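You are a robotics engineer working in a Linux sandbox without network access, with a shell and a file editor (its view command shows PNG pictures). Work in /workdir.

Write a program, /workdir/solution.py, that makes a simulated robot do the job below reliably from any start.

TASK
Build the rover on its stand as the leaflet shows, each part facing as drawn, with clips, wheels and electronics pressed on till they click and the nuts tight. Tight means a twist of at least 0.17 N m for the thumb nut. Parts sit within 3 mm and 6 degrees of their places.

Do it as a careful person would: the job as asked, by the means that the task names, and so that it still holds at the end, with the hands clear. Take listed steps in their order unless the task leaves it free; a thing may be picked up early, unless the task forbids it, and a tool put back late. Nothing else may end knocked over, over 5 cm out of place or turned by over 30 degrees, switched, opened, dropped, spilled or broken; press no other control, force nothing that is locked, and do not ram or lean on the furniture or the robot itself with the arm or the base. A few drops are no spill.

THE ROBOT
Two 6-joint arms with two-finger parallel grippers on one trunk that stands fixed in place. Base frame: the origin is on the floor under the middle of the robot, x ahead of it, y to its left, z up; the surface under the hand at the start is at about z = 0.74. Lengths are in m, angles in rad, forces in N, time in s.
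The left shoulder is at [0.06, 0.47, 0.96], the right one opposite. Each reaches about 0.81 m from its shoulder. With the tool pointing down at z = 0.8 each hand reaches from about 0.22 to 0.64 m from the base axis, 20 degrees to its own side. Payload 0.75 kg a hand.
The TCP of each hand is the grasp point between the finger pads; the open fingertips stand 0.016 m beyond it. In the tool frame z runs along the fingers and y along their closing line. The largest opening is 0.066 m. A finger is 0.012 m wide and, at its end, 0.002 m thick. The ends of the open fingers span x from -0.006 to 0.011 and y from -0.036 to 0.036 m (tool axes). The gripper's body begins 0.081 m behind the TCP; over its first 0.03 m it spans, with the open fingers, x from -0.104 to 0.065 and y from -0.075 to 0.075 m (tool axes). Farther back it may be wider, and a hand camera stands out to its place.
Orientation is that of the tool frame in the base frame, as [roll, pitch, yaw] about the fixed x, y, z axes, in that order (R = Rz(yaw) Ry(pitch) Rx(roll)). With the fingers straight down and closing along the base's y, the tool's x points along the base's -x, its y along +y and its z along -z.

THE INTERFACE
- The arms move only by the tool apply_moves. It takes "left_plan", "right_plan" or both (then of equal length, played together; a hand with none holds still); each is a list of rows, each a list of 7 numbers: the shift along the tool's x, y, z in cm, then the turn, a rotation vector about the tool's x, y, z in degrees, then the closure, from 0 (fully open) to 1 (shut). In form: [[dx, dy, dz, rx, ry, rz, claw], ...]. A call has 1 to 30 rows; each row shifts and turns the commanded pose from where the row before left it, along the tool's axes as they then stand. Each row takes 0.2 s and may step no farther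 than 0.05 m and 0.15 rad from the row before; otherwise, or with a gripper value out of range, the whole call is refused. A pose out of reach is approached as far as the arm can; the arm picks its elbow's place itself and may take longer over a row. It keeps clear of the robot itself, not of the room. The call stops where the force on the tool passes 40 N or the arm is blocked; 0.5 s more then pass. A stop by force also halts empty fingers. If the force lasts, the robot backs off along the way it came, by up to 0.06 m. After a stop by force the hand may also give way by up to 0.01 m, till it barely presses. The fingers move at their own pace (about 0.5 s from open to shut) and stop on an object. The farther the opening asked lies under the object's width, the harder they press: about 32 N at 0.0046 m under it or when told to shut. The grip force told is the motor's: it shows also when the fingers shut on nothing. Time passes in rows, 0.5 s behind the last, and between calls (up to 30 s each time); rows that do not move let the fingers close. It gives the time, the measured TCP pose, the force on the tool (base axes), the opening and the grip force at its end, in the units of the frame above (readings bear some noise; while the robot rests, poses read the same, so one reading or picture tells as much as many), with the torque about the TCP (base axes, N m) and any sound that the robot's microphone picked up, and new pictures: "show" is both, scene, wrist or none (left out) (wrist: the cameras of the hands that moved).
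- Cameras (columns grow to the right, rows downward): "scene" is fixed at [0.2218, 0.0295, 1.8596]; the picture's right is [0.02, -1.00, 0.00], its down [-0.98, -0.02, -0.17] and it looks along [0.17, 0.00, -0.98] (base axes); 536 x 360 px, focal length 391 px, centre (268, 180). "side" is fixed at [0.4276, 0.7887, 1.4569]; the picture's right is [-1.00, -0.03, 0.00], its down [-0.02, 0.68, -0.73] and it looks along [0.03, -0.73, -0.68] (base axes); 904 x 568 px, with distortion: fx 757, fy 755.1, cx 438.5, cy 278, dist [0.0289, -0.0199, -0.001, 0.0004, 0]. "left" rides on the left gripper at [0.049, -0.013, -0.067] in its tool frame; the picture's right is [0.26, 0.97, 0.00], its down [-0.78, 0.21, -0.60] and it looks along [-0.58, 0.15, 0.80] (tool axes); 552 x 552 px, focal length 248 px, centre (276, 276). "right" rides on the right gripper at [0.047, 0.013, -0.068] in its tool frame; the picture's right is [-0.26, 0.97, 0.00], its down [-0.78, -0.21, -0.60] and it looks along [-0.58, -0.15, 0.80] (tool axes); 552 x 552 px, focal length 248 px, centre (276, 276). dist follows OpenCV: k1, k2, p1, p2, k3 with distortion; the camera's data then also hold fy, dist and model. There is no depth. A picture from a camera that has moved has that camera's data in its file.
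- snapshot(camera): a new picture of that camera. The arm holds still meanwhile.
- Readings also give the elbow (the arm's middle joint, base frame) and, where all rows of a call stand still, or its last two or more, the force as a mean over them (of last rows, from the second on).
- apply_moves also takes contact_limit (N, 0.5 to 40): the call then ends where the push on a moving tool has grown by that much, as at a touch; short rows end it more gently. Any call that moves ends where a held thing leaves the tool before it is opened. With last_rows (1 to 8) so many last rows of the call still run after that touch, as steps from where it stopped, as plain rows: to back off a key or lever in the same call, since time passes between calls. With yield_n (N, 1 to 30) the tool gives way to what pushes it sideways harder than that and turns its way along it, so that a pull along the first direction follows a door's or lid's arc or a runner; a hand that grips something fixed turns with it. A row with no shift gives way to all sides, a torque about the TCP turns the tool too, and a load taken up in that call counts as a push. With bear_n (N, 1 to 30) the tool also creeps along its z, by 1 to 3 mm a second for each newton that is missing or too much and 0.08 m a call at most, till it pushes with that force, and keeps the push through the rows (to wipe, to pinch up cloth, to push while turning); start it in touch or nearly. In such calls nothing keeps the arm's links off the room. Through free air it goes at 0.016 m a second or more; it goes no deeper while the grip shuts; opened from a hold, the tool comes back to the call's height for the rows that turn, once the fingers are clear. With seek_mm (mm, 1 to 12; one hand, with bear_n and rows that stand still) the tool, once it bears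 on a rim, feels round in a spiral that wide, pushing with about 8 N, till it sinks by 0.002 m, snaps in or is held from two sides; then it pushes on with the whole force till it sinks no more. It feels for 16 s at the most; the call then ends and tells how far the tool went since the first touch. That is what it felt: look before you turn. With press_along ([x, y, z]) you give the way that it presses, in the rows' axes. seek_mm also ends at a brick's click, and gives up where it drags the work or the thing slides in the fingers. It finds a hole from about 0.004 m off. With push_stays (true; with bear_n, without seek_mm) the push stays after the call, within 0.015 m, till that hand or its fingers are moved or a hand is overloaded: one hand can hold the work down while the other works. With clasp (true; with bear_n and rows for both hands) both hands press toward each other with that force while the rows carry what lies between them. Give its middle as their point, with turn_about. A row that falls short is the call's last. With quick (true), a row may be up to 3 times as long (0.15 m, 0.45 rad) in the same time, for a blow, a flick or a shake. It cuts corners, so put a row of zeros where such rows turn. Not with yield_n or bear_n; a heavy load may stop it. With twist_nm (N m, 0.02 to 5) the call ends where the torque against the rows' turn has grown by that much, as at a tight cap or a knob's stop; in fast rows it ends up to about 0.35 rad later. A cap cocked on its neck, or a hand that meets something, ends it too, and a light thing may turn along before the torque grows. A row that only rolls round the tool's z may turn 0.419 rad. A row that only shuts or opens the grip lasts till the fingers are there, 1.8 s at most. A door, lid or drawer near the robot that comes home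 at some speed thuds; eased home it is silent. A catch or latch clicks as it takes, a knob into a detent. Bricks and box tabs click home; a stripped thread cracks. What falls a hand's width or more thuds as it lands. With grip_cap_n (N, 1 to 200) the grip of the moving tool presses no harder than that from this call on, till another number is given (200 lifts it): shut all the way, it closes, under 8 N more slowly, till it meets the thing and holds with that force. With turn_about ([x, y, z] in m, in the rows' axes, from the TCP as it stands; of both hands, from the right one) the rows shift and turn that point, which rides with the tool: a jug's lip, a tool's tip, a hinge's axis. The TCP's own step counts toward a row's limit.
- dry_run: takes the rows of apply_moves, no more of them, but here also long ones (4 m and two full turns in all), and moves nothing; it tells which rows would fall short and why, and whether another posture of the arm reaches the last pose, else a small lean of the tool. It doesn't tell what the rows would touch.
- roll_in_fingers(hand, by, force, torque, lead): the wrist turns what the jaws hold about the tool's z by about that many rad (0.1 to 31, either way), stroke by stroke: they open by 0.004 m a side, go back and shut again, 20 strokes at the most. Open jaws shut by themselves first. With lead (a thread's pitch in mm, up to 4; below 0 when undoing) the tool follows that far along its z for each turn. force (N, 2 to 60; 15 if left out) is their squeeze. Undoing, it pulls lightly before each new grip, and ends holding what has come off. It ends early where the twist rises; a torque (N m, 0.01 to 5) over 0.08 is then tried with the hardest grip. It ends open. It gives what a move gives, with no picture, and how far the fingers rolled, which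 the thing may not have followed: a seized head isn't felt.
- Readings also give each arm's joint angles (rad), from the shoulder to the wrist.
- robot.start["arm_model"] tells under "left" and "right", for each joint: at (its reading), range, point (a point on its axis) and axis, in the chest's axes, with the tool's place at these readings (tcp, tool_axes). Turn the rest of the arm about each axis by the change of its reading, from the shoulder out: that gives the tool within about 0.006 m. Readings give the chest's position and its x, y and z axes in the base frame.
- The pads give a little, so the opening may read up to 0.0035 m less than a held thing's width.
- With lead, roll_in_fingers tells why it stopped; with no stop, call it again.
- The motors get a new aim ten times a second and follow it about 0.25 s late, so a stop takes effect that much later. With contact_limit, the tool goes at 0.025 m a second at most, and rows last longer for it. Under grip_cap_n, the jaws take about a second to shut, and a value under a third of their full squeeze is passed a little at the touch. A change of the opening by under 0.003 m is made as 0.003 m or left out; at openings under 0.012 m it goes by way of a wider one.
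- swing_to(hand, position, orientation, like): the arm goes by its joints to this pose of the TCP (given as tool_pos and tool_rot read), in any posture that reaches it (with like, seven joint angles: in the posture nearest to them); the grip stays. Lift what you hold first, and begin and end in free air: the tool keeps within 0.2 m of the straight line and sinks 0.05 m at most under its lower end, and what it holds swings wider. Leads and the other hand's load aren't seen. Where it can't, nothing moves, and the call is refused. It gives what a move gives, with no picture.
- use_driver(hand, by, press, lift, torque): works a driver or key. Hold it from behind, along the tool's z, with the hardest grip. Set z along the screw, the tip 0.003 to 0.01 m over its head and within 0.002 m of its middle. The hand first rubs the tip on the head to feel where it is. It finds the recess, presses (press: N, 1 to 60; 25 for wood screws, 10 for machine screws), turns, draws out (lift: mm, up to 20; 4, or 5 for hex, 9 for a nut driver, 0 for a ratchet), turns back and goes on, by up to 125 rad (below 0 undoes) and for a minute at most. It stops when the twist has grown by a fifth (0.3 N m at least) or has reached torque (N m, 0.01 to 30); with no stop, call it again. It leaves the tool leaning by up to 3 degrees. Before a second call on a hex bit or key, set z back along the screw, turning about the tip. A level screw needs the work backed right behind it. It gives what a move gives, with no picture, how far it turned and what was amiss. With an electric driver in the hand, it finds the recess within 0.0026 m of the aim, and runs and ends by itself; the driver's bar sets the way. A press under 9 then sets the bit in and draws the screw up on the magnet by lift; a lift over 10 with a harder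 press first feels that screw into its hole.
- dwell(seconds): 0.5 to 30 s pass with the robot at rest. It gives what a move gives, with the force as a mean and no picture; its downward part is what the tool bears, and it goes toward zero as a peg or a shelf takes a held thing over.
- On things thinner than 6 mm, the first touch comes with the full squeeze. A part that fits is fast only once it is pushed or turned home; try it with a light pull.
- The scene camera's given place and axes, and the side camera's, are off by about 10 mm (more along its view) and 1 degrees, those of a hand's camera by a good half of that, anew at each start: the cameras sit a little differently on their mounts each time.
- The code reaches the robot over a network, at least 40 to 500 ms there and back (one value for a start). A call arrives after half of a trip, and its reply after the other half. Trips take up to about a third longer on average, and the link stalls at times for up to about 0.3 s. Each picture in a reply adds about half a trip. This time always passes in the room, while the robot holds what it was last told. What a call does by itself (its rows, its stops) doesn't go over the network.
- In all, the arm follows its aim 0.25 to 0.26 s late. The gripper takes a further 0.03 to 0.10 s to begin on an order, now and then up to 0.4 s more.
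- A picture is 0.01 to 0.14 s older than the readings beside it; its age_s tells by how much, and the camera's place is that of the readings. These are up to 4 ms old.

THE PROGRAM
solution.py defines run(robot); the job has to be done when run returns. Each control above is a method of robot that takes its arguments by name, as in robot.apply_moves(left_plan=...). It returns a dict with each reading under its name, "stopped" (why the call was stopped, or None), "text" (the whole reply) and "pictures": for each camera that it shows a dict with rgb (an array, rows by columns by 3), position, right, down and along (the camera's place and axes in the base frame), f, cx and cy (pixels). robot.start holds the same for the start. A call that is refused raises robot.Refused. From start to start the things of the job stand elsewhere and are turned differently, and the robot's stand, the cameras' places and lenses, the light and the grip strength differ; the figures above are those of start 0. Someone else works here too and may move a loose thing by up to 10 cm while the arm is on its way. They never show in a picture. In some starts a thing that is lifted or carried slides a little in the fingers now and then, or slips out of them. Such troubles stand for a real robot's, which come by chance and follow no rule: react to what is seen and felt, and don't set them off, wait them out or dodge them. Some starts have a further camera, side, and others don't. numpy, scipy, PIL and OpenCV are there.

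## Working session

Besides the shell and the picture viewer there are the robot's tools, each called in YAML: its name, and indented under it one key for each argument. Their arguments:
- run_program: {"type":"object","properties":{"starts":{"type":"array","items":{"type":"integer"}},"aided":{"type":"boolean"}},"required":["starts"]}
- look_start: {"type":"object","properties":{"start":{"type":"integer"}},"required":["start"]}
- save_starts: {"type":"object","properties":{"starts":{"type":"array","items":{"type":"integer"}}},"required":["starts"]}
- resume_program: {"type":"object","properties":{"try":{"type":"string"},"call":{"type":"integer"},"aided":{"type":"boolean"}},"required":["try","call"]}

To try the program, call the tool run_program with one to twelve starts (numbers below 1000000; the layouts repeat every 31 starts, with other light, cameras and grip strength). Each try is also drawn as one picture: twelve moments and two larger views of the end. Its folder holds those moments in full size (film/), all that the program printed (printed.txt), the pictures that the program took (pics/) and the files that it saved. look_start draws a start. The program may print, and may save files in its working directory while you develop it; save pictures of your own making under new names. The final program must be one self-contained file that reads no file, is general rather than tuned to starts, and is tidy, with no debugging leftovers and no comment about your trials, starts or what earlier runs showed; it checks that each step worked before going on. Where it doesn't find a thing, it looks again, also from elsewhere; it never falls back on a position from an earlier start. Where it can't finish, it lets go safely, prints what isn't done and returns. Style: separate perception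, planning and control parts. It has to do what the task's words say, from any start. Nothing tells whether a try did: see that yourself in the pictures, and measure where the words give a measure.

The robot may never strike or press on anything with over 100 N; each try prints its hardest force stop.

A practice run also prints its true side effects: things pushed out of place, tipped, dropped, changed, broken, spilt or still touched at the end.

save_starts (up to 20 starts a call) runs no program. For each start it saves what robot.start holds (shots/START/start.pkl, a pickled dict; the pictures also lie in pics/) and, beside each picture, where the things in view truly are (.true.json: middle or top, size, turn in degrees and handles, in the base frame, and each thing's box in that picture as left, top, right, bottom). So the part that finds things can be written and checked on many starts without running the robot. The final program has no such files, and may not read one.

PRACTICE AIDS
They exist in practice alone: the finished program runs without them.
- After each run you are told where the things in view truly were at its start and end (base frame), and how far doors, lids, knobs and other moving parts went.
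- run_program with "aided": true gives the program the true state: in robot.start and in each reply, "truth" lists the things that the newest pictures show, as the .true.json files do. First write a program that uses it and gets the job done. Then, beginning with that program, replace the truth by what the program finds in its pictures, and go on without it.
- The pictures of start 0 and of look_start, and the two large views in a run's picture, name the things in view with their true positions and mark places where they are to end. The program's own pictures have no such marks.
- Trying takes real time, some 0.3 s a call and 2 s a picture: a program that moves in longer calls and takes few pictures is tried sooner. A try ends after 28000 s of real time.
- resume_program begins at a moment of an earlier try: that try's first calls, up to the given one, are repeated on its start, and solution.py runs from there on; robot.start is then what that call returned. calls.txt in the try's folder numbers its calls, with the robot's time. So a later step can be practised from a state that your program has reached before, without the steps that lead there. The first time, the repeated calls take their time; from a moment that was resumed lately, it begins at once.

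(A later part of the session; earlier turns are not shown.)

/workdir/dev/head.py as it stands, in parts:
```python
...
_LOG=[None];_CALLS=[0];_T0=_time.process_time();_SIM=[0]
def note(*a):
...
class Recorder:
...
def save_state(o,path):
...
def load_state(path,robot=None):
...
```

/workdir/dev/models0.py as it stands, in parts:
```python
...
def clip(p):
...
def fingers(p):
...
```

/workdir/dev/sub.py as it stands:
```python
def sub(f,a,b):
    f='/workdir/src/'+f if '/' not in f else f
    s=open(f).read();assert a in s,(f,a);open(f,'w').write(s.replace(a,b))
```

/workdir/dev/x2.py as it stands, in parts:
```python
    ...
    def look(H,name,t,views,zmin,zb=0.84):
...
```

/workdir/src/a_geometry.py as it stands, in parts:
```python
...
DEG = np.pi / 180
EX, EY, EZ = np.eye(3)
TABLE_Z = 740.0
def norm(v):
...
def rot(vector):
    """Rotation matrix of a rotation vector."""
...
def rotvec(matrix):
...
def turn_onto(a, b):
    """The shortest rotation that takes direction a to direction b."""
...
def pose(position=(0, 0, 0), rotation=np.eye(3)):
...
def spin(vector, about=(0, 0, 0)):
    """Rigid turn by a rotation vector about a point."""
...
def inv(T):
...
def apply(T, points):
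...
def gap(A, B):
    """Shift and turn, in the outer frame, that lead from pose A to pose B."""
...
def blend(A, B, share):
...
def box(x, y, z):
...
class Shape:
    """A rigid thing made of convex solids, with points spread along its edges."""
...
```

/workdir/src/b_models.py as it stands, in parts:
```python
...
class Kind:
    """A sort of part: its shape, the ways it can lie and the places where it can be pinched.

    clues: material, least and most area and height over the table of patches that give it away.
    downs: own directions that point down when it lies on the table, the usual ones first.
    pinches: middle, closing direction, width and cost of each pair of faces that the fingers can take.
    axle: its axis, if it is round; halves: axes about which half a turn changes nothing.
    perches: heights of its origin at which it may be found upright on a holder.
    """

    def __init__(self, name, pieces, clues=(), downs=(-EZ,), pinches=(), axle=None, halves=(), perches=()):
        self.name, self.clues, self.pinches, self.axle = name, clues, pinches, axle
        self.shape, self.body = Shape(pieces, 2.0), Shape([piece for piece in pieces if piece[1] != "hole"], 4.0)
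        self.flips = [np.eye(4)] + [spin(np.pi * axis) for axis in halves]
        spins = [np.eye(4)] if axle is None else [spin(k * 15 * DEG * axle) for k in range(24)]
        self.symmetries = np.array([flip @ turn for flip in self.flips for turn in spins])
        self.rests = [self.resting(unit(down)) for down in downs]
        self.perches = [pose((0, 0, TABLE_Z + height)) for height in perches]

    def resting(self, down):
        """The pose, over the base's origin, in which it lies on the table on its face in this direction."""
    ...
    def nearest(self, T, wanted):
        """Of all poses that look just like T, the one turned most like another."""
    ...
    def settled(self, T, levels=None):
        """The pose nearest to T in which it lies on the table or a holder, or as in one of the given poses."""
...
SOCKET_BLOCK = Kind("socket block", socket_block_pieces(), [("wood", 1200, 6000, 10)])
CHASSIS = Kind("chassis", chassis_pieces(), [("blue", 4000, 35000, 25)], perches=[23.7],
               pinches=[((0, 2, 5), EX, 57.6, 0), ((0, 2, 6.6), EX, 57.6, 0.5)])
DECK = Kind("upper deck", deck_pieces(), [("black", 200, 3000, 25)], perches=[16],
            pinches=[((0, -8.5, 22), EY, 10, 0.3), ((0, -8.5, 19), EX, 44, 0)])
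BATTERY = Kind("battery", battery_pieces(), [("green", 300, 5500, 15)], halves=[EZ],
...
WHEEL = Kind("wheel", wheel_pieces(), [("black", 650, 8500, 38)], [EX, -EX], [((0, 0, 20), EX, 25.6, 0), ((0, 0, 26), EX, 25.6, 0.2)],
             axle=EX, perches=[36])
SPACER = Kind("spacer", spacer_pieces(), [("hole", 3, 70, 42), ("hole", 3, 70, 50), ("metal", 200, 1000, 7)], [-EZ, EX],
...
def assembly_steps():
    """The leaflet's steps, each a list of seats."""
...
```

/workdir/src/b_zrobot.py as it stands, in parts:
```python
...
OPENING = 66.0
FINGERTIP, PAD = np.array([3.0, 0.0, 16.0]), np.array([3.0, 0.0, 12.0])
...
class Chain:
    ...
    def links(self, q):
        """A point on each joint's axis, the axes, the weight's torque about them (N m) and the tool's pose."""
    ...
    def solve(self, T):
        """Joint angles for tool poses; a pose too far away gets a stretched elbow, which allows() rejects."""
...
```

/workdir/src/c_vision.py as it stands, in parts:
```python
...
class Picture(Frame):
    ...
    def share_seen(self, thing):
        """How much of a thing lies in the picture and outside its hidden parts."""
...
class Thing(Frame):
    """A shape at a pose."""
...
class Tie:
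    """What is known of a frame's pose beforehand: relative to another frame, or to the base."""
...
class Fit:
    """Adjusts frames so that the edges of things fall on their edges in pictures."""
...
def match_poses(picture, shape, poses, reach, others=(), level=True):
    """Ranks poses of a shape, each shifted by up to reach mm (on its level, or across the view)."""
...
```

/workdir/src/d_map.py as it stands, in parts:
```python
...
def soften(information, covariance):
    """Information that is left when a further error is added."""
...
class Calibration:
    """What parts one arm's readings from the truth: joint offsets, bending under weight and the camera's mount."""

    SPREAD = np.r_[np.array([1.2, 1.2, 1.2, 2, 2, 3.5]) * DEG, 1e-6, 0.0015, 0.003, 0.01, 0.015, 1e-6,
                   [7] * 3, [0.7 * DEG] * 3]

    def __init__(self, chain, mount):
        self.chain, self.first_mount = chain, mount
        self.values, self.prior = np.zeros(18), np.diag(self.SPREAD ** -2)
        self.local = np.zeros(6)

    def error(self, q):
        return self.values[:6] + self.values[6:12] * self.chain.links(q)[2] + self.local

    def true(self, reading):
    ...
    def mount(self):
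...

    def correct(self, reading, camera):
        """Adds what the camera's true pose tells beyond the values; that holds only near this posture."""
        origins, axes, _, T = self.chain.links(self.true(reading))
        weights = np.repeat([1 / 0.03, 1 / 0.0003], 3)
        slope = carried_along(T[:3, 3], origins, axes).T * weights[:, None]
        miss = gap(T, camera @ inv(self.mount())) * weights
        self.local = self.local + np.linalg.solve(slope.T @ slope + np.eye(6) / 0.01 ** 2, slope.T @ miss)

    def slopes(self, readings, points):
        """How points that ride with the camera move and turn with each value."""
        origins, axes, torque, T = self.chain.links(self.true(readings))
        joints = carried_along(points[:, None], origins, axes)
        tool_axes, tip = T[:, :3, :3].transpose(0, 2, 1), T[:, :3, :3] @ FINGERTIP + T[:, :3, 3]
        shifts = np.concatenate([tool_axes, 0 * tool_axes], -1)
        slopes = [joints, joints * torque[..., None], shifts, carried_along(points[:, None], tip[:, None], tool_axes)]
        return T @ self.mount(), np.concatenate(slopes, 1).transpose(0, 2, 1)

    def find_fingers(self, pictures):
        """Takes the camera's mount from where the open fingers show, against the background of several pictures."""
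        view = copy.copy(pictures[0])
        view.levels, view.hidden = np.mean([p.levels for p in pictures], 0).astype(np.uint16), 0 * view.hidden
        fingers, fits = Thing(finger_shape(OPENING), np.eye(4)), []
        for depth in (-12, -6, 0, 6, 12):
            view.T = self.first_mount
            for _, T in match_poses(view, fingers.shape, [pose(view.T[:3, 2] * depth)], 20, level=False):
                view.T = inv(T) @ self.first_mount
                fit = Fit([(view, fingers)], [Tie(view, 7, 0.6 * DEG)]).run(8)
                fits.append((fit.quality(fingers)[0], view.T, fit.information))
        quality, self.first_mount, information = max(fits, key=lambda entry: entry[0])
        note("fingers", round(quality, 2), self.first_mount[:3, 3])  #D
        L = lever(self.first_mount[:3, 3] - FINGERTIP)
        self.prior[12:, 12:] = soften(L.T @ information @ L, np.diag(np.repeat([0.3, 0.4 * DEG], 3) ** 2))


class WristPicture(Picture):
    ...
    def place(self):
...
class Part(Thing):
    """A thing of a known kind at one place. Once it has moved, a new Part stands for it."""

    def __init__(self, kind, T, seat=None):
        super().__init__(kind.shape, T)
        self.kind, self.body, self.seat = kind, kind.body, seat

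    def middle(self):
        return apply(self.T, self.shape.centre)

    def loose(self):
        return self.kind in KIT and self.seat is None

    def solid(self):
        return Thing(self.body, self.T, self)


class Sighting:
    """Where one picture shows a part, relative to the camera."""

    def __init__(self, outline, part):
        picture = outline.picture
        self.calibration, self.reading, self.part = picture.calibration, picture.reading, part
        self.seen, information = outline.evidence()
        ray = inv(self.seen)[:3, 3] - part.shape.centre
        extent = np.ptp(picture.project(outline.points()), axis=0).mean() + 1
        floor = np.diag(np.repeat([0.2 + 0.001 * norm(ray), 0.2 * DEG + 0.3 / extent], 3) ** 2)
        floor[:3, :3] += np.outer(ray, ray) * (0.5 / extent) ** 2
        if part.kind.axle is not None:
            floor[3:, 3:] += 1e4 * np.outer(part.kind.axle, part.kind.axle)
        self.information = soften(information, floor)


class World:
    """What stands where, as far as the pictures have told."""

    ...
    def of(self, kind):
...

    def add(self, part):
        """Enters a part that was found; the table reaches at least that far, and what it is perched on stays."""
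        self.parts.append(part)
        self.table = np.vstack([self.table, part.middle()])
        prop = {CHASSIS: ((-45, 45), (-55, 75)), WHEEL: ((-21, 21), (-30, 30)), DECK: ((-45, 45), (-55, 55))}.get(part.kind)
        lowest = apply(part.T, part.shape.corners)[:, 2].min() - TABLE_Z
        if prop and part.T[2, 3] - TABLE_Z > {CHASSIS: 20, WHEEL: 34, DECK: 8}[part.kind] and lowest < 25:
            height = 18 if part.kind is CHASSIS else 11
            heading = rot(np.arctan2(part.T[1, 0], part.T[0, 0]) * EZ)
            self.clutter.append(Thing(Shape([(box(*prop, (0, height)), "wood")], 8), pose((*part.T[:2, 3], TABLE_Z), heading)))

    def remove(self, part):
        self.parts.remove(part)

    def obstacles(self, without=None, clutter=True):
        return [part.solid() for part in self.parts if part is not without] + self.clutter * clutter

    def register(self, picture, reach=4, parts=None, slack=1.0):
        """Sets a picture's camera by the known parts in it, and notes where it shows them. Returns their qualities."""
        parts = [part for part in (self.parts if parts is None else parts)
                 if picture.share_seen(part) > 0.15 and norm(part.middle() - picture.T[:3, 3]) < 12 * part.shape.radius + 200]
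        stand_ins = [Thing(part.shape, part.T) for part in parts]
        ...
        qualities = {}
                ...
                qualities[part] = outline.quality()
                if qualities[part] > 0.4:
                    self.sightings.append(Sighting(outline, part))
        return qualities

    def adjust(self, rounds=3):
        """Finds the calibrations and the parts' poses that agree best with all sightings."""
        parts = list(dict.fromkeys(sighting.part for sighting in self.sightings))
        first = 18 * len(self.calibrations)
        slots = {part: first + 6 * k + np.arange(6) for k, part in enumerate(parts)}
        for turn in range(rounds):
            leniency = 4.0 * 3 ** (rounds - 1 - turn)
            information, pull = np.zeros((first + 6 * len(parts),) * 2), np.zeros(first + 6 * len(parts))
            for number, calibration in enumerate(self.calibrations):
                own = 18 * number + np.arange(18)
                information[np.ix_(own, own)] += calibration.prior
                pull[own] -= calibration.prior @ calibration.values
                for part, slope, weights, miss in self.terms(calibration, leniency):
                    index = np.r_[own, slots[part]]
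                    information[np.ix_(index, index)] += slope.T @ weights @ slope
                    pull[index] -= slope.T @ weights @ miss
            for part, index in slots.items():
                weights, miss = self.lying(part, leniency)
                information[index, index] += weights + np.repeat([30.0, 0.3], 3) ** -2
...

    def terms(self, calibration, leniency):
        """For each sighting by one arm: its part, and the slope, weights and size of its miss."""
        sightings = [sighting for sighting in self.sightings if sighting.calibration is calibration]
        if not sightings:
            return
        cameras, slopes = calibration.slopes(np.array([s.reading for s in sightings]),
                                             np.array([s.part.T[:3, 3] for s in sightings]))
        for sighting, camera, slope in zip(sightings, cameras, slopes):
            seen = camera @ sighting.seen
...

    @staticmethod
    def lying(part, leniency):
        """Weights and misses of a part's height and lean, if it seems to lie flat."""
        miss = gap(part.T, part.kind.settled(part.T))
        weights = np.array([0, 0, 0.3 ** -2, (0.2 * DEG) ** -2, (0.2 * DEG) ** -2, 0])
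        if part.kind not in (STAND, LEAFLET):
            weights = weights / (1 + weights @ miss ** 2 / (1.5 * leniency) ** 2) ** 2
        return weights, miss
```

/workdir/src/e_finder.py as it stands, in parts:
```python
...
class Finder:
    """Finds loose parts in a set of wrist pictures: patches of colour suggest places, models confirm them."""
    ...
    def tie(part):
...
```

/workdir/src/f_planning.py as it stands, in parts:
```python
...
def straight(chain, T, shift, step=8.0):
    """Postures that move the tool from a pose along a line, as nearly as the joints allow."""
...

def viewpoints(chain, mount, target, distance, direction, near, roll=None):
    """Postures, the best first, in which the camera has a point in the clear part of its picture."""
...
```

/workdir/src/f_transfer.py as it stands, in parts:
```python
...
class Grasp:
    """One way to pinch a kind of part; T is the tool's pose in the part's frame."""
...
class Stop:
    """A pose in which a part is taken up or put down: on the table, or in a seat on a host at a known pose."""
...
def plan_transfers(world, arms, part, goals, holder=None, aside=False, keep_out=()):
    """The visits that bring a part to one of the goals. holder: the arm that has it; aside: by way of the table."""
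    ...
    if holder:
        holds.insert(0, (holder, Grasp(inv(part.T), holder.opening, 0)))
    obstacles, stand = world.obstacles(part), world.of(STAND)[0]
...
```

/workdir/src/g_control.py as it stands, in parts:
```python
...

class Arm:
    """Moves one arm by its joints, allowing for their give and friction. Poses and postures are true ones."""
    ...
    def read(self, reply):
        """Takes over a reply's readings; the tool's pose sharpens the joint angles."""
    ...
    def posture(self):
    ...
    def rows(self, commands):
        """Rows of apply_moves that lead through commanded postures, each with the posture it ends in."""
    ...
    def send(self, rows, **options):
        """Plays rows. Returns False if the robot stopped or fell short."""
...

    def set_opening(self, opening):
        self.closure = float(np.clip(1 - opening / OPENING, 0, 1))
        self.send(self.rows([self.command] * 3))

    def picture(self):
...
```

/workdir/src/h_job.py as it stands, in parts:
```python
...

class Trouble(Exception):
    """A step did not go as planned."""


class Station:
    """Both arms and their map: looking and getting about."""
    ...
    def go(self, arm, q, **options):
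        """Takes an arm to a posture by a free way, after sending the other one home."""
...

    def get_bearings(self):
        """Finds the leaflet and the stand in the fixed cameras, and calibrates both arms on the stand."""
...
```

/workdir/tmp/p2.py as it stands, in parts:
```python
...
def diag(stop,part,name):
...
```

```bash
cd /workdir && cat > tmp/e1.py <<'E'
exec(open('dev/sub.py').read())
s=open('src/d_map.py').read()
a=s.index('    def correct(self, reading, camera):');b=s.index('    def slopes(self, readings, points):')
s=s[:a]+s[b:];open('src/d_map.py','w').write(s)
sub('d_map.py','''                   [7] * 3, [0.7 * DEG] * 3]
''','''                   [7] * 3, [0.7 * DEG] * 3]
    LOCAL_SPREAD = np.array([1.2, 1.2, 1.5, 3, 3, 4]) / 1000
''')
sub('d_map.py','''        self.local = np.zeros(6)

    def error(self, q):
        return self.values[:6] + self.values[6:12] * self.chain.links(q)[2] + self.local
''','''        self.local, self.local_doubt, self.locality = np.zeros(6), np.diag(self.LOCAL_SPREAD ** 2), np.zeros(6)

    def nearness(self, q):
        """How much the local offsets, which come from the last pictures, still say about a posture."""
        return np.exp(-(((q - self.locality) / [0.5, 0.5, 0.5, 1.2, 1.0, 2.0]) ** 2).sum(-1, keepdims=True))

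    def error(self, q, local=True):
        return self.values[:6] + self.values[6:12] * self.chain.links(q)[2] + local * self.nearness(q) * self.local
''')
sub('d_map.py','''        origins, axes, torque, T = self.chain.links(self.true(readings))
''','''        origins, axes, torque, T = self.chain.links(readings + self.error(readings, local=False))
''')
sub('d_map.py','''    def find_fingers(self, pictures):''','''    def localise(self, reading, terms):
        """Updates the local offsets by the slopes, weights and misses of one picture's sightings."""
        kept = 0.93 * self.nearness(reading)
        information = np.linalg.inv(kept ** 2 * self.local_doubt + (1 - kept ** 2) * np.diag(self.LOCAL_SPREAD ** 2))
        pull = information @ (kept * self.local)
        for slope, weights, miss in terms:
            information, pull = information + slope.T @ weights @ slope, pull + slope.T @ weights @ miss
        self.local_doubt, self.locality = np.linalg.inv(information), reading
        self.local = self.local_doubt @ pull

    def find_fingers(self, pictures):''')
sub('d_map.py','''    """A thing of a known kind at one place. Once it has moved, a new Part stands for it."""

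    def __init__(self, kind, T, seat=None):
        super().__init__(kind.shape, T)
        self.kind, self.body, self.seat = kind, kind.body, seat
''','''    """A thing of a known kind. seat: where it sits on the rover; levels: poses that tell its height and lean there."""

    def __init__(self, kind, T, seat=None, levels=None):
        super().__init__(kind.shape, T)
        self.kind, self.body, self.seat, self.levels, self.absences = kind, kind.body, seat, levels, 0
''')
sub('d_map.py','''class Sighting:''','''class Load(Part):
    """A part in a hand. Its poses are in the tool's frame; the anchor is where it was when last it moved there."""

    def __init__(self, kind, T, width):
        super().__init__(kind, T)
        self.anchor, self.width = self.T, width

    def follow(self, picture, others):
        """Takes its pose from a picture, allowing for a slip. Returns how well the picture bears it out."""
        tool = picture.T @ inv(picture.calibration.mount())

        def fit(T, shift, turn, reach):
            thing = Thing(self.shape, tool @ T)
            ties = [Tie(thing, shift, np.array(turn) * DEG, at=tool @ pose(PAD))]
            return Fit([(picture, thing)], ties, others).run(reach, 500).quality(thing)[0], inv(tool) @ thing.T

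        firm = fit(self.anchor, 0.3, 0.4, 3)
        slipped = fit(self.anchor, (3, 0.5, 3), (1.5, 8, 1.5), 10)
        if max(firm[0], slipped[0]) < 0.4:
            tries = [pose(shift) @ spin(angle * DEG * EY, PAD) @ self.anchor
                     for angle in (-24, -12, 0, 12, 24) for shift in (0 * EZ, 5 * EZ)]
            slipped = max([slipped] + [fit(T, (4, 0.5, 4), (2, 8, 2), 12) for T in tries], key=lambda entry: entry[0])
        quality, self.T = firm
        if slipped[0] > max(firm[0] + 0.04, 0.3):
            quality, self.T = slipped
            note("SLIP", gap(self.anchor, self.T) * [1, 1, 1, 57, 57, 57], round(firm[0], 2), round(quality, 2))  #D
            self.anchor = self.T
        note("load", self.kind.name, round(quality, 2), gap(self.anchor, self.T) * [1, 1, 1, 57, 57, 57], "free", gap(self.anchor, slipped[1]) * [1, 1, 1, 57, 57, 57], round(slipped[0], 2))  #D
        picture.riders.append(Thing(self.body, inv(picture.calibration.mount()) @ self.T))
        return quality


class Sighting:''')
s=open('src/d_map.py').read()
a=s.index('    def add(self, part):');b=s.index('    def obstacles(self')
s=s[:a]+'''    def add(self, part):
        """Enters a part that was found. The table reaches at least that far, and a cradle under it will stay."""
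        self.parts.append(part)
        self.table = np.vstack([self.table, part.middle()])
        if part.kind.cradle and abs(part.T[2, 3] - part.kind.perches[0][2, 3]) < 2.5:
            heading = rot(np.arctan2(part.T[1, 0], part.T[0, 0]) * EZ)
            self.clutter.append(Thing(part.kind.cradle, pose((*part.T[:2, 3], TABLE_Z), heading)))

    def remove(self, part):
        self.parts.remove(part)

    def moved(self, part, T):
        """Gives a part a new pose; its earlier sightings stay with the old one."""
        ghost = copy.copy(part)
        for sighting in self.sightings:
            sighting.part = ghost if sighting.part is part else sighting.part
        part.T, part.absences = T, 0

'''+s[b:]
open('src/d_map.py','w').write(s)
sub('d_map.py','''                if qualities[part] > 0.4:
                    self.sightings.append(Sighting(outline, part))
        return qualities
''','''                if qualities[part] > 0.4:
                    self.sightings = [s for s in self.sightings if not (s.part is part and s.repeated_by(picture))]
                    self.sightings.append(Sighting(outline, part))
                    part.absences = 0
                elif qualities[part] < 0.2 and outline.weight.sum() > 15:
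                    part.absences += 1
        return qualities

    def observe(self, picture, focus, thorough):
        """Corrects the arm's pose by a picture, going mainly by one part; if thorough, also the whole map."""
        qualities = self.register(picture)
        if thorough:
            self.adjust(1)
        sightings = [sighting for sighting in self.sightings if sighting.reading is picture.reading]
        doubt = np.diag(np.repeat([0.5, 0.5 * DEG], 3) ** 2)
        picture.calibration.localise(picture.reading, [
            (-slope[:, :6], weights if part is focus else soften(weights, doubt), miss)
            for part, slope, weights, miss in self.terms(sightings, 6.0)])
        picture.place()
        note("observe", " ".join(f"{'*' * (s.part is focus)}{s.part.kind.name[:5]}:{qualities[s.part]:.2f}({s.miss[0]:.1f},{s.miss[1]:.1f},{s.miss[2]:.1f})" for s in sightings), "low", [(p.kind.name[:5], round(q, 2)) for p, q in qualities.items() if q <= 0.4], "local", picture.calibration.local * 1000)  #D
        return qualities
''')
sub('d_map.py','''        self.information = soften(information, floor)
''','''        self.information = soften(information, floor)

    def repeated_by(self, picture):
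        return picture.calibration is self.calibration and np.abs(picture.reading - self.reading).max() < 0.15
''')
sub('d_map.py','''                for part, slope, weights, miss in self.terms(calibration, leniency):
''','''                sightings = [sighting for sighting in self.sightings if sighting.calibration is calibration]
                for part, slope, weights, miss in self.terms(sightings, leniency):
''')
sub('d_map.py','''    def terms(self, calibration, leniency):
        """For each sighting by one arm: its part, and the slope, weights and size of its miss."""
        sightings = [sighting for sighting in self.sightings if sighting.calibration is calibration]
        if not sightings:
            return
        cameras, slopes = calibration.slopes(np.array([s.reading for s in sightings]),
                                             np.array([s.part.T[:3, 3] for s in sightings]))
''','''    @staticmethod
    def terms(sightings, leniency):
        """For each of some sightings by one arm: its part, and the slope, weights and size of its miss."""
        if not sightings:
            return
        cameras, slopes = sightings[0].calibration.slopes(np.array([s.reading for s in sightings]),
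                                                          np.array([s.part.T[:3, 3] for s in sightings]))
''')
sub('d_map.py','part.kind.settled(part.T))','part.kind.settled(part.T, part.levels))')
sub('b_models.py','''    perches: heights of its origin at which it may be found upright on a holder.
''','''    perches: heights of its origin at which it may be found upright on a holder; cradle: the box of the first one.
''')
sub('b_models.py','halves=(), perches=()):','halves=(), perches=(), cradle=None):')
sub('b_models.py','''        self.perches = [pose((0, 0, TABLE_Z + height)) for height in perches]
''','''        self.perches = [pose((0, 0, TABLE_Z + height)) for height in perches]
        self.cradle = cradle and Shape([(box(*cradle), "wood")], 8)
''')
sub('b_models.py','perches=[23.7],\n','perches=[23.7], cradle=((-45, 45), (-55, 75), (0, 18)),\n')
sub('b_models.py','perches=[16],\n','perches=[16], cradle=((-45, 45), (-55, 55), (0, 11)),\n')
sub('b_models.py','perches=[36])','perches=[36], cradle=((-21, 21), (-30, 30), (0, 11)))')
sub('g_control.py','''    def set_opening(self, opening):
        self.closure = float(np.clip(1 - opening / OPENING, 0, 1))
        self.send(self.rows([self.command] * 3))
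''','''    def glide(self, T, step=6.0, still=2, **options):
        """Moves the tool straight to a nearby pose, by about a step a row."""
        start, miss = self.tool(), gap(self.tool(), T)
        count = int(max(norm(miss[:3]) / step, norm(miss[3:]) / 0.05)) + 1
        q = self.chain.solve(np.array([blend(start, T, share) for share in np.linspace(0, 1, count + 1)]))
        q[:, [3, 5]] = np.unwrap(np.vstack([self.posture(), q])[:, [3, 5]], axis=0)[1:]
        if not self.follow(np.clip(q[1:], self.chain.LOW - 0.01, self.chain.HIGH + 0.01), still, **options):
            raise Trouble("the arm was stopped")

    def align(self, T, tips, way, tolerance):
        """Brings points of the tool's frame in line with where pose T has them, by waist and wrist if they can."""
        across = (np.eye(3) - 0.75 * np.outer(way, way)) / tolerance / np.sqrt(len(tips))
        for _ in range(5):
            q = self.posture()
            origins, axes, _, now = self.chain.links(q)
            points = apply(now, tips)
            miss = np.r_[((apply(T, tips) - points) @ across).ravel(), gap(now, T)[3:] / (1.2 * DEG)]
            note("align", (apply(T, tips) - points).mean(0), gap(now, T)[3:] / DEG, round(norm(miss), 2))  #D
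            if norm(miss) < 1:
                break
            slope = np.vstack([across @ np.cross(axes, point - origins).T for point in points] + [axes.T / (1.2 * DEG)])
            for free in ([1, 0, 0, 1, 1, 1], [1] * 6):
                change = np.linalg.solve((slope * free).T @ (slope * free) + np.eye(6) / 0.03 ** 2, (slope * free).T @ miss)
                if norm(miss - slope @ change) < 0.75:
                    break
            if not self.follow([q + change], 2, learn=False):
                raise Trouble("the arm was stopped")

    def relax(self):
        """Takes back any push."""
        self.follow([self.posture()], 1, learn=False)

    def set_opening(self, opening, **options):
        self.closure = float(np.clip(1 - opening / OPENING, 0, 1))
        self.send(self.rows([self.command] * 3), **options)
        note("opening", opening, round(self.opening, 1), self.reply[self.hand + "_gripper_force"])  #D

    def heard(self, sound):
        return sound in self.reply["text"].lower()
''')
sub('g_control.py','''class Arm:''','''class Trouble(Exception):
    """A step did not go as planned."""


class Arm:''')
sub('h_job.py','''class Trouble(Exception):
    """A step did not go as planned."""


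''','')
sub('h_job.py','''    def get_bearings(self):''','''    def look(self, arm, focus=None, thorough=False):
        """Updates what the hand holds and where the arm is from a new picture. Returns it and the parts' qualities."""
        picture = arm.picture()
        if arm.held and arm.held.follow(picture, self.world.parts) < 0.25:
            note("LOAD UNSEEN")  #D
        qualities = self.world.observe(picture, focus, thorough)
        note_look(self, arm, picture, focus)  #D
        return picture, qualities

    def get_bearings(self):''')
E
python3 tmp/e1.py
cat >> dev/head.py <<'E'
def note_look(st,arm,picture,focus):
    if not _LOG[0]: return
    _os.makedirs('looks',exist_ok=True)
    things=[Part(p.kind,p.T) for p in st.world.parts if picture.share_seen(p)>0.1 and norm(p.middle()-picture.T[:3,3])<350]
    if arm.held: things.append(Part(arm.held.kind,picture.T@inv(arm.calibration.mount())@arm.held.T))
    save_state((picture.T,picture.f,picture.centre,arm.hand,picture.opening,arm.calibration.mount(),things,arm.held is not None),f'looks/{_CALLS[0]}.pkl')
E
cat > src/i_handling.py <<'E'


class Handler(Station):
    """Takes parts up and puts them down or into their seats."""

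    def pinpoint(self, picture, part):
        """Makes sure that a part is where the map has it, or finds it close by."""
        poses = [spin(angle * DEG * EZ, part.middle()) @ part.T for angle in (0, -12, 12)]
        others = [other for other in self.world.parts if other is not part]
        results = []
        for T in [part.T] + [T for _, T in match_poses(picture, part.shape, poses, 12, others)[:2]]:
            trial = Part(part.kind, T)
            fit = Fit([(picture, trial)], [Finder.tie(trial)], others).run(6, 400)
            results.append((fit.quality(trial)[0] + 0.05 * (T is part.T), trial.T))
        quality, T = max(results, key=lambda entry: entry[0])
        shift = np.abs(apply(T, part.shape.corners) - apply(part.kind.nearest(part.T, T), part.shape.corners)).max()
        note("pinpoint", part.kind.name, round(quality, 2), round(shift, 1))  #D
        if quality < 0.35:
            part.absences = 9
            raise Trouble(f"the {part.kind.name} is not where it was")
        if shift > 2.5:
            self.world.moved(part, T)

    def take(self, visit, part):
        arm, grasp, grip = visit.arm, visit.grasp, inv(part.T) @ visit.T
        arm.set_opening(grasp.opening)
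        self.go(arm, straight(arm.chain, visit.T, 40 * EZ)[-1], still=2, show="wrist")
        picture = arm.picture()
        self.pinpoint(picture, part)
        self.world.observe(picture, part, True)
        note_look(self, arm, picture, part)  #D
        arm.glide(pose(14 * EZ) @ part.T @ grip, show="wrist")
        self.look(arm, part)
        arm.glide(pose(1.0 * EZ) @ part.T @ grip, 3)
        arm.align(part.T @ grip, PAD[None], 0 * EZ, 0.8)
        arm.set_opening(0, show="wrist")
        if abs(arm.opening - grasp.width + 1.5) > 4:
            arm.set_opening(grasp.opening)
            raise Trouble(f"the {part.kind.name} is not properly between the fingers")
        self.world.remove(part)
        arm.held = Load(part.kind, inv(arm.tool()) @ part.T, grasp.width)
        arm.held.settle(arm.picture(), self.world.parts)
        arm.glide(pose(30 * EZ) @ arm.tool(), 5, show="wrist")
        self.look(arm)

    def let_go(self, arm, opening, seat=None, levels=None):
        """Opens the fingers and lifts the hand. Returns the part that it leaves."""
        arm.relax()
        part = Part(arm.held.kind, arm.tool() @ arm.held.T, seat, levels)
        arm.set_opening(opening)
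        arm.held = None
        self.world.parts.append(part)
        arm.glide(pose(35 * EZ) @ arm.tool(), 5, show="wrist")
        return part

    def park(self, visit):
        arm = visit.arm
        goal = arm.held.kind.nearest(visit.stop.T, visit.T @ arm.held.T)
        self.go(arm, straight(arm.chain, goal @ inv(arm.held.T), 18 * EZ)[-1], still=2, show="wrist")
        self.look(arm)
        arm.glide(pose(-2 * EZ) @ goal @ inv(arm.held.T), 3, learn=False)
        part = self.let_go(arm, visit.grasp.opening)
        part.T = part.kind.settled(part.T)
        return part

    def insert(self, visit, host):
        arm, seat, load = visit.arm, visit.stop.seat, visit.arm.held
        within = inv(host.T) @ load.kind.nearest(host.T @ seat.T, visit.T @ load.T)
        way, tips = host.T[:3, :3] @ seat.way, apply(inv(within) @ seat.T, seat.tips)

        def aim(short, aside=0):
            return pose(aside - way * short) @ host.T @ within @ inv(load.T)

        def miss():
            return (apply(host.T @ within, tips) - apply(arm.tool() @ load.T, tips)).mean(0)

        self.go(arm, straight(arm.chain, aim(seat.depth + 3), 15 * EZ)[-1], still=2, show="wrist")
        self.look(arm, host, True)
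        arm.glide(aim(seat.depth + 2.5), 3, show="wrist")
        self.look(arm, host)
        for aside in search_pattern(way):
            arm.align(aim(seat.depth + 2, aside), apply(load.T, tips), way, 0.3)
            arm.glide(aim(seat.depth - 6, aside), 2, learn=False)
            note("probe", aside, miss(), arm.force)  #D
            self.look(arm, host)
            note("seen", miss())  #D
            if miss() @ way < seat.depth - 2:
                break
            arm.glide(aim(seat.depth + 2, aside), 3, learn=False)
        else:
            raise Trouble(f"the {load.kind.name} does not enter its seat")
        while miss() @ way > 1:
            short = miss() @ way
            arm.glide(aim(max(short - 14, -4), way * short - miss()), 3, learn=False)
            note("advance", miss(), arm.force)  #D
            if miss() @ way > short - 1:
                break
        self.look(arm, host)
        note("seated", miss())  #D
        return aim, miss, way
E
cat > tmp/e1.py <<'E'
exec(open('dev/sub.py').read())
sub('d_map.py','''    def follow(self, picture, others):''','''    def settle(self, picture, others):
        """Takes its pose from a picture in which the fingers have just shut on it where it lay."""
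        tool = picture.T @ inv(picture.calibration.mount())
        centred = pose((0, -apply(self.T, self.pinch)[1], 0)) @ self.T
        results = []
        for T in (centred, spin(self.squaring(), PAD) @ centred):
            thing = Thing(self.shape, tool @ T)
            ties = [Tie(thing, (1.5, 1.5, 0.4), np.array([1, 1, 4]) * DEG, at=pose(apply(tool, PAD)))]
            results.append((Fit([(picture, thing)], ties, others).run(8, 500).quality(thing)[0], inv(tool) @ thing.T))
        quality, T = max(results, key=lambda entry: entry[0])
        note("settle", round(quality, 2), gap(self.T, T) * [1, 1, 1, 57, 57, 57], "pinch at", apply(T, self.pinch))  #D
        self.T = self.anchor = T

    def squaring(self):
        """The turn by which the fingers bring the pinched faces flat against themselves."""
        return rotvec(turn_onto(self.T[:3, :3] @ self.across, EY))

    def follow(self, picture, others):''')
sub('d_map.py','''    def __init__(self, kind, T, width):
        super().__init__(kind, T)
        self.anchor, self.width = self.T, width
''','''    def __init__(self, kind, T, grip, width):
        """grip: the tool's pose in the part's frame with the pinched faces flat between the fingers."""
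        super().__init__(kind, T)
        self.anchor, self.pinch, self.across, self.width = self.T, apply(grip, PAD), grip[:3, 1], width
''')
sub('f_planning.py','''def viewpoints(''','''def search_pattern(way):
    """Offsets across a direction at which to feel for a seat, in widening rings."""
    R = turn_onto(EZ, way)
    rings = [(0, 1), (1.2, 6), (2.3, 10)]
    return [R @ [radius * np.cos(a), radius * np.sin(a), 0] for radius, count in rings
            for a in np.arange(count) * 2 * np.pi / count]


def viewpoints(''')
sub('i_handling.py','''inv(arm.tool()) @ part.T, grasp.width)''','''inv(arm.tool()) @ part.T, square, grasp.width)''')
sub('i_handling.py','''        arm.set_opening(grasp.opening)
        self.go(''','''        square = inv(part.T) @ part.kind.nearest(part.T, visit.T @ inv(grasp.T)) @ grasp.T
        arm.set_opening(grasp.opening)
        self.go(''')
E
python3 tmp/e1.py
cat > dev/t_a.py <<'E'
def revive(path,robot):
    st=load_state(path,robot);st.__class__=Handler
    for p in st.world.parts+[s.part for s in st.world.sightings]:
        p.__dict__.setdefault('levels',None);p.__dict__.setdefault('absences',0)
    for a in st.arms:
        c=a.calibration
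        if not hasattr(c,'local'): c.local,c.local_doubt,c.locality=np.zeros(6),np.diag(c.LOCAL_SPREAD**2),np.zeros(6)
    return st
def do(st,seat):
    W=st.world;host=W.of(seat.host)[0]
    plans=[(plan_transfers(W,st.arms,p,[Stop(host.T,seat)]),p) for p in W.of(seat.kind) if p.loose()]
    (cost,visits),part=min(plans,key=lambda e:e[0][0])
    while True:
        st.take(visits[0],part);arm=visits[0].arm
        cost,visits=plan_transfers(W,st.arms,arm.held,[Stop(host.T,seat)],arm)
        if len(visits)==1: break
        part=st.park(visits[0]);st.pinpoint(arm.picture(),part)
        cost,visits=plan_transfers(W,st.arms,part,[Stop(host.T,seat)])
    return visits[0],host
def finish(st,v,host,seat):
    part=st.let_go(v.arm,v.grasp.opening,seat,[host.T@seat.T]);st.look(v.arm,host,True)
    note('RESULT',seat.kind.name,gap(inv(host.T)@part.kind.nearest(part.T,host.T@seat.T),seat.T)*[1,1,1,57,57,57])
    save_state(st,f'state{_CALLS[0]}.pkl')
SEATS=[x for step in assembly_steps() for x in step]
E
cat > dev/t_b.py <<'E'
def run(robot):
    _LOG[0]=open('log.txt','w');robot=Recorder(robot)
    try:
        st=revive('/workdir/runs/014_start23/stock.pkl',robot)
        for seat in SEATS[:4]:
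            v,host=do(st,seat);st.insert(v,host);finish(st,v,host,seat)
    except Exception: note(_tb.format_exc());print('FAILED')
E
python3 - <<'E'
exec(open('/workdir/dev/sub.py').read())
sub('f_transfer.py','Grasp(inv(part.T), holder.opening, 0)','Grasp(inv(part.T), part.width, 0)')
E
./build.sh dev/t_a.py dev/t_b.py
```

```text
(no output)
```

resume_program:
  try: "014_start23"
  call: 43

```text
start 23: the program ran to its end; ended at 213 s after 25 calls; force stops 0; side effects: none; picture: runs/015_start23/film.png
truly, at the start (base frame, m): rover chassis middle [0.357, 0.157, 0.784], turned -92.0 degrees; upper deck middle [0.465, -0.215, 0.767], turned 112.0 degrees; rover battery middle [0.28, -0.018, 0.75], turned 21.0 degrees; rover motor middle [0.238, 0.063, 0.751], turned 23.0 degrees; rover motor middle [0.25, -0.149, 0.751], turned 148.0 degrees; tall spacer middle [0.612, 0.25, 0.761], turned -140.0 degrees; tall spacer middle [0.487, 0.151, 0.761], turned -4.0 degrees; tall spacer middle [0.547, 0.078, 0.761], turned 103.0 degrees; tall spacer middle [0.33, 0.336, 0.761], turned 149.0 degrees; rover wheel middle [0.258, 0.294, 0.776], turned -171.0 degrees; motor clip middle [0.335, 0.048, 0.748], turned -112.0 degrees; rover wheel middle [0.267, -0.266, 0.776], turned 30.0 degrees; motor clip middle [0.235, -0.394, 0.748], turned 174.0 degrees; thumb nut middle [0.568, -0.437, 0.746], turned -140.0 degrees; thumb nut middle [0.614, -0.351, 0.746], turned 77.0 degrees; thumb nut middle [0.457, -0.41, 0.746], turned 39.0 degrees
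truly, at the end (base frame, m): rover chassis middle [0.425, -0.05, 0.804], turned -90.0 degrees; upper deck middle [0.465, -0.215, 0.767], turned 112.0 degrees; rover battery middle [0.237, -0.065, 0.75], turned 23.0 degrees; rover motor middle [0.238, 0.063, 0.751], turned 23.0 degrees; rover motor middle [0.25, -0.149, 0.751], turned 148.0 degrees; tall spacer middle [0.612, 0.25, 0.761], turned -140.0 degrees; tall spacer middle [0.487, 0.151, 0.761], turned -4.0 degrees; tall spacer middle [0.547, 0.078, 0.761], turned 103.0 degrees; tall spacer middle [0.33, 0.336, 0.761], turned 149.0 degrees; rover wheel middle [0.258, 0.294, 0.776], turned -171.0 degrees; motor clip middle [0.335, 0.048, 0.748], turned -112.0 degrees; rover wheel middle [0.267, -0.266, 0.776], turned 30.0 degrees; motor clip middle [0.235, -0.394, 0.748], turned 174.0 degrees; thumb nut middle [0.568, -0.437, 0.746], turned -140.0 degrees; thumb nut middle [0.614, -0.351, 0.746], turned 77.0 degrees; thumb nut middle [0.457, -0.41, 0.746], turned 39.0 degrees
FAILED
```

```bash
cd /workdir; cut -c1-330 runs/015_start23/log.txt; head -3 runs/015_start23/calls.txt;  tail -3 runs/015_start23/calls.txt
```

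```text
[43 0s cpu0] plan chassis 4.5 | l w58 [360. 157. 764.] tilt 30  | l w58 [427. -50. 784.] tilt 30 
[44 151s cpu0] opening 66.0 66.0 0.1
[46 162s cpu1] pinpoint chassis 0.67 0.7
[46 162s cpu1] observe stand:0.46(-0.1,-0.3,-0.4) *chass:0.62(-0.0,0.0,0.0) peg p:0.63(-0.8,-1.0,0.5) motor:0.56(0.2,0.1,0.5) low [] local [ 0.15 -0.18  0.06 -0.96 -0.24 -0.11]
[47 164s cpu1] observe *chass:0.54(0.2,0.2,0.0) peg p:0.62(-0.6,-0.8,0.3) motor:0.67(1.1,1.3,1.7) low [] local [ 0.62 -0.35  0.12 -0.92 -0.58  0.73]
[48 167s cpu1] align [ 0.67 -1.39 -0.84] [-0.28 -0.16 -0.22] 2.22
[49 168s cpu1] align [ 0.03  0.32 -0.82] [ 0.12 -0.28  0.25] 1.15
[50 169s cpu1] align [-0.07  0.43 -0.83] [ 0.11 -0.31  0.27] 1.22
[51 171s cpu1] align [-0.08  0.44 -0.81] [ 0.11 -0.31  0.27] 1.21
[52 172s cpu1] align [-0.16  0.56 -0.82] [ 0.15 -0.32  0.29] 1.31
[54 175s cpu1] opening 0 57.5 30.0
[54 175s cpu1] settle 0.49 [ 0.78  0.67  0.39 -0.11  0.11 -0.  ] pinch at [ 2.87 -0.08 13.16]
[55 178s cpu1] load chassis 0.47 [-0.02 -0.02  0.   -0.05  0.02 -0.05] free [-0.01 -0.04  0.01 -0.05  0.01 -0.04] 0.47
[55 178s cpu1] observe peg p:0.60(-0.4,-0.9,0.3) motor:0.63(-0.5,-0.1,-0.2) low [] local [ 0.54 -0.39  0.19 -0.88 -0.82  0.97]
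[55 178s cpu1] plan chassis 3.4 | l w58 [427. -50. 784.] tilt 30 
[56 182s cpu1] load chassis 0.45 [ 0.03 -0.07  0.07 -0.07 -0.02 -0.07] free [ 0.03 -0.08  0.07 -0.09 -0.01 -0.08] 0.45
[56 182s cpu1] observe upper:0.61(0.2,0.4,0.4) batte:0.87(0.3,-0.3,-0.1) motor:0.69(1.9,0.9,2.2) low [] local [ 0.25 -0.25 -0.19 -0.42  0.2  -0.63]
[57 185s cpu1] load chassis 0.46 [ 0.05 -0.    0.12  0.02  0.02 -0.05] free [ 0.05 -0.    0.13  0.01  0.02 -0.05] 0.46
[57 185s cpu1] observe upper:0.69(0.4,0.6,-0.2) batte:0.87(-0.8,-0.0,-0.3) motor:0.74(1.8,1.2,2.3) low [] local [ 0.41 -0.32 -0.1  -1.16  1.17 -0.71]
[57 185s cpu1] align [1.33 0.71 0.65] [-0.08 -0.12  0.3 ] 5.1
[58 186s cpu1] align [ 0.22 -0.03  0.53] [ 0.08  0.18 -0.18] 0.96
[59 188s cpu1] probe [0. 0. 0.] [-0.17  0.17 -7.16] [ 0.25 -1.98  2.03]
[60 189s cpu1] load chassis 0.46 [ 0.07 -0.03  0.13 -0.    0.03 -0.07] free [ 0.1  -0.05  0.14 -0.03  0.01 -0.06] 0.46
[60 189s cpu1] observe *stand:0.65(-0.4,0.7,0.3) upper:0.70(0.6,0.2,-0.3) batte:0.87(-0.3,0.0,-0.2) motor:0.70(2.0,1.3,2.4) low [] local [ 0.54 -0.24 -0.08 -1.46  1.13 -0.56]
[60 189s cpu1] seen [-0.1  -0.1  -6.64]
[61 192s cpu1] advance [-0.73 -0.05 -0.29] [-0.99  0.71  6.3 ]
[62 193s cpu2] load chassis 0.47 [ 0.09  0.01  0.07  0.08 -0.21 -0.01] free [ 0.19 -0.04  0.11 -0.   -0.28  0.02] 0.48
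[62 193s cpu2] observe *stand:0.44(-0.8,0.5,0.5) batte:0.84(-1.2,-0.2,-0.4) motor:0.71(1.0,0.6,1.5) low [] local [ 0.73 -0.09 -0.14 -2.42  0.22 -0.21]
[62 193s cpu2] seated [-0.7   0.25 -0.03]
[64 196s cpu2] opening 66.0 66.0 0.0
[65 198s cpu2] observe *stand:0.47(-0.2,-1.5,-0.4) upper:0.64(0.4,0.2,0.2) batte:0.86(-0.6,-0.1,-0.6) motor:0.74(1.9,1.0,2.1) motor:0.60(0.9,-1.0,0.9) chass:0.59(0.0,-0.0,0.0) low [] local [ 0.75 -0.03 -0.22 -1.94 -0.36 -0.63]
[65 198s cpu2] RESULT chassis [ 0.48 -0.22  0.03 -0.03 -0.05  0.27]
[65 198s cpu2] plan battery 3.2 | r w38 [283. -18. 740.] tilt 0  | r w38 [390. -49. 784.] tilt 0 
[66 200s cpu2] opening 49 49.0 0.1
[68 213s cpu2] pinpoint battery 0.08 2.5
[68 213s cpu2] Traceback (most recent call last):
  File "solution.py", line 2283, in run
    v,host=do(st,seat);st.insert(v,host);finish(st,v,host,seat)
           ~~^^^^^^^^^
  File "solution.py", line 2267, in do
    st.take(visits[0],part);arm=visits[0].arm
    ~~~~~~~^^^^^^^^^^^^^^^^
  File "solution.py", line 2108, in take
    self.pinpoint(picture, part)
    ~~~~~~~~~~~~~^^^^^^^^^^^^^^^
  File "solution.py", line 2098, in pinpoint
    raise Trouble(f"the {part.kind.name} is not where it was")
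<run_path>.Trouble: the battery is not where it was

1 2.4 s swing_to
2 4.5 s swing_to
3 4.7 s snapshot
66 200.4 s apply_moves
67 207.2 s apply_moves
68 212.9 s apply_moves
```

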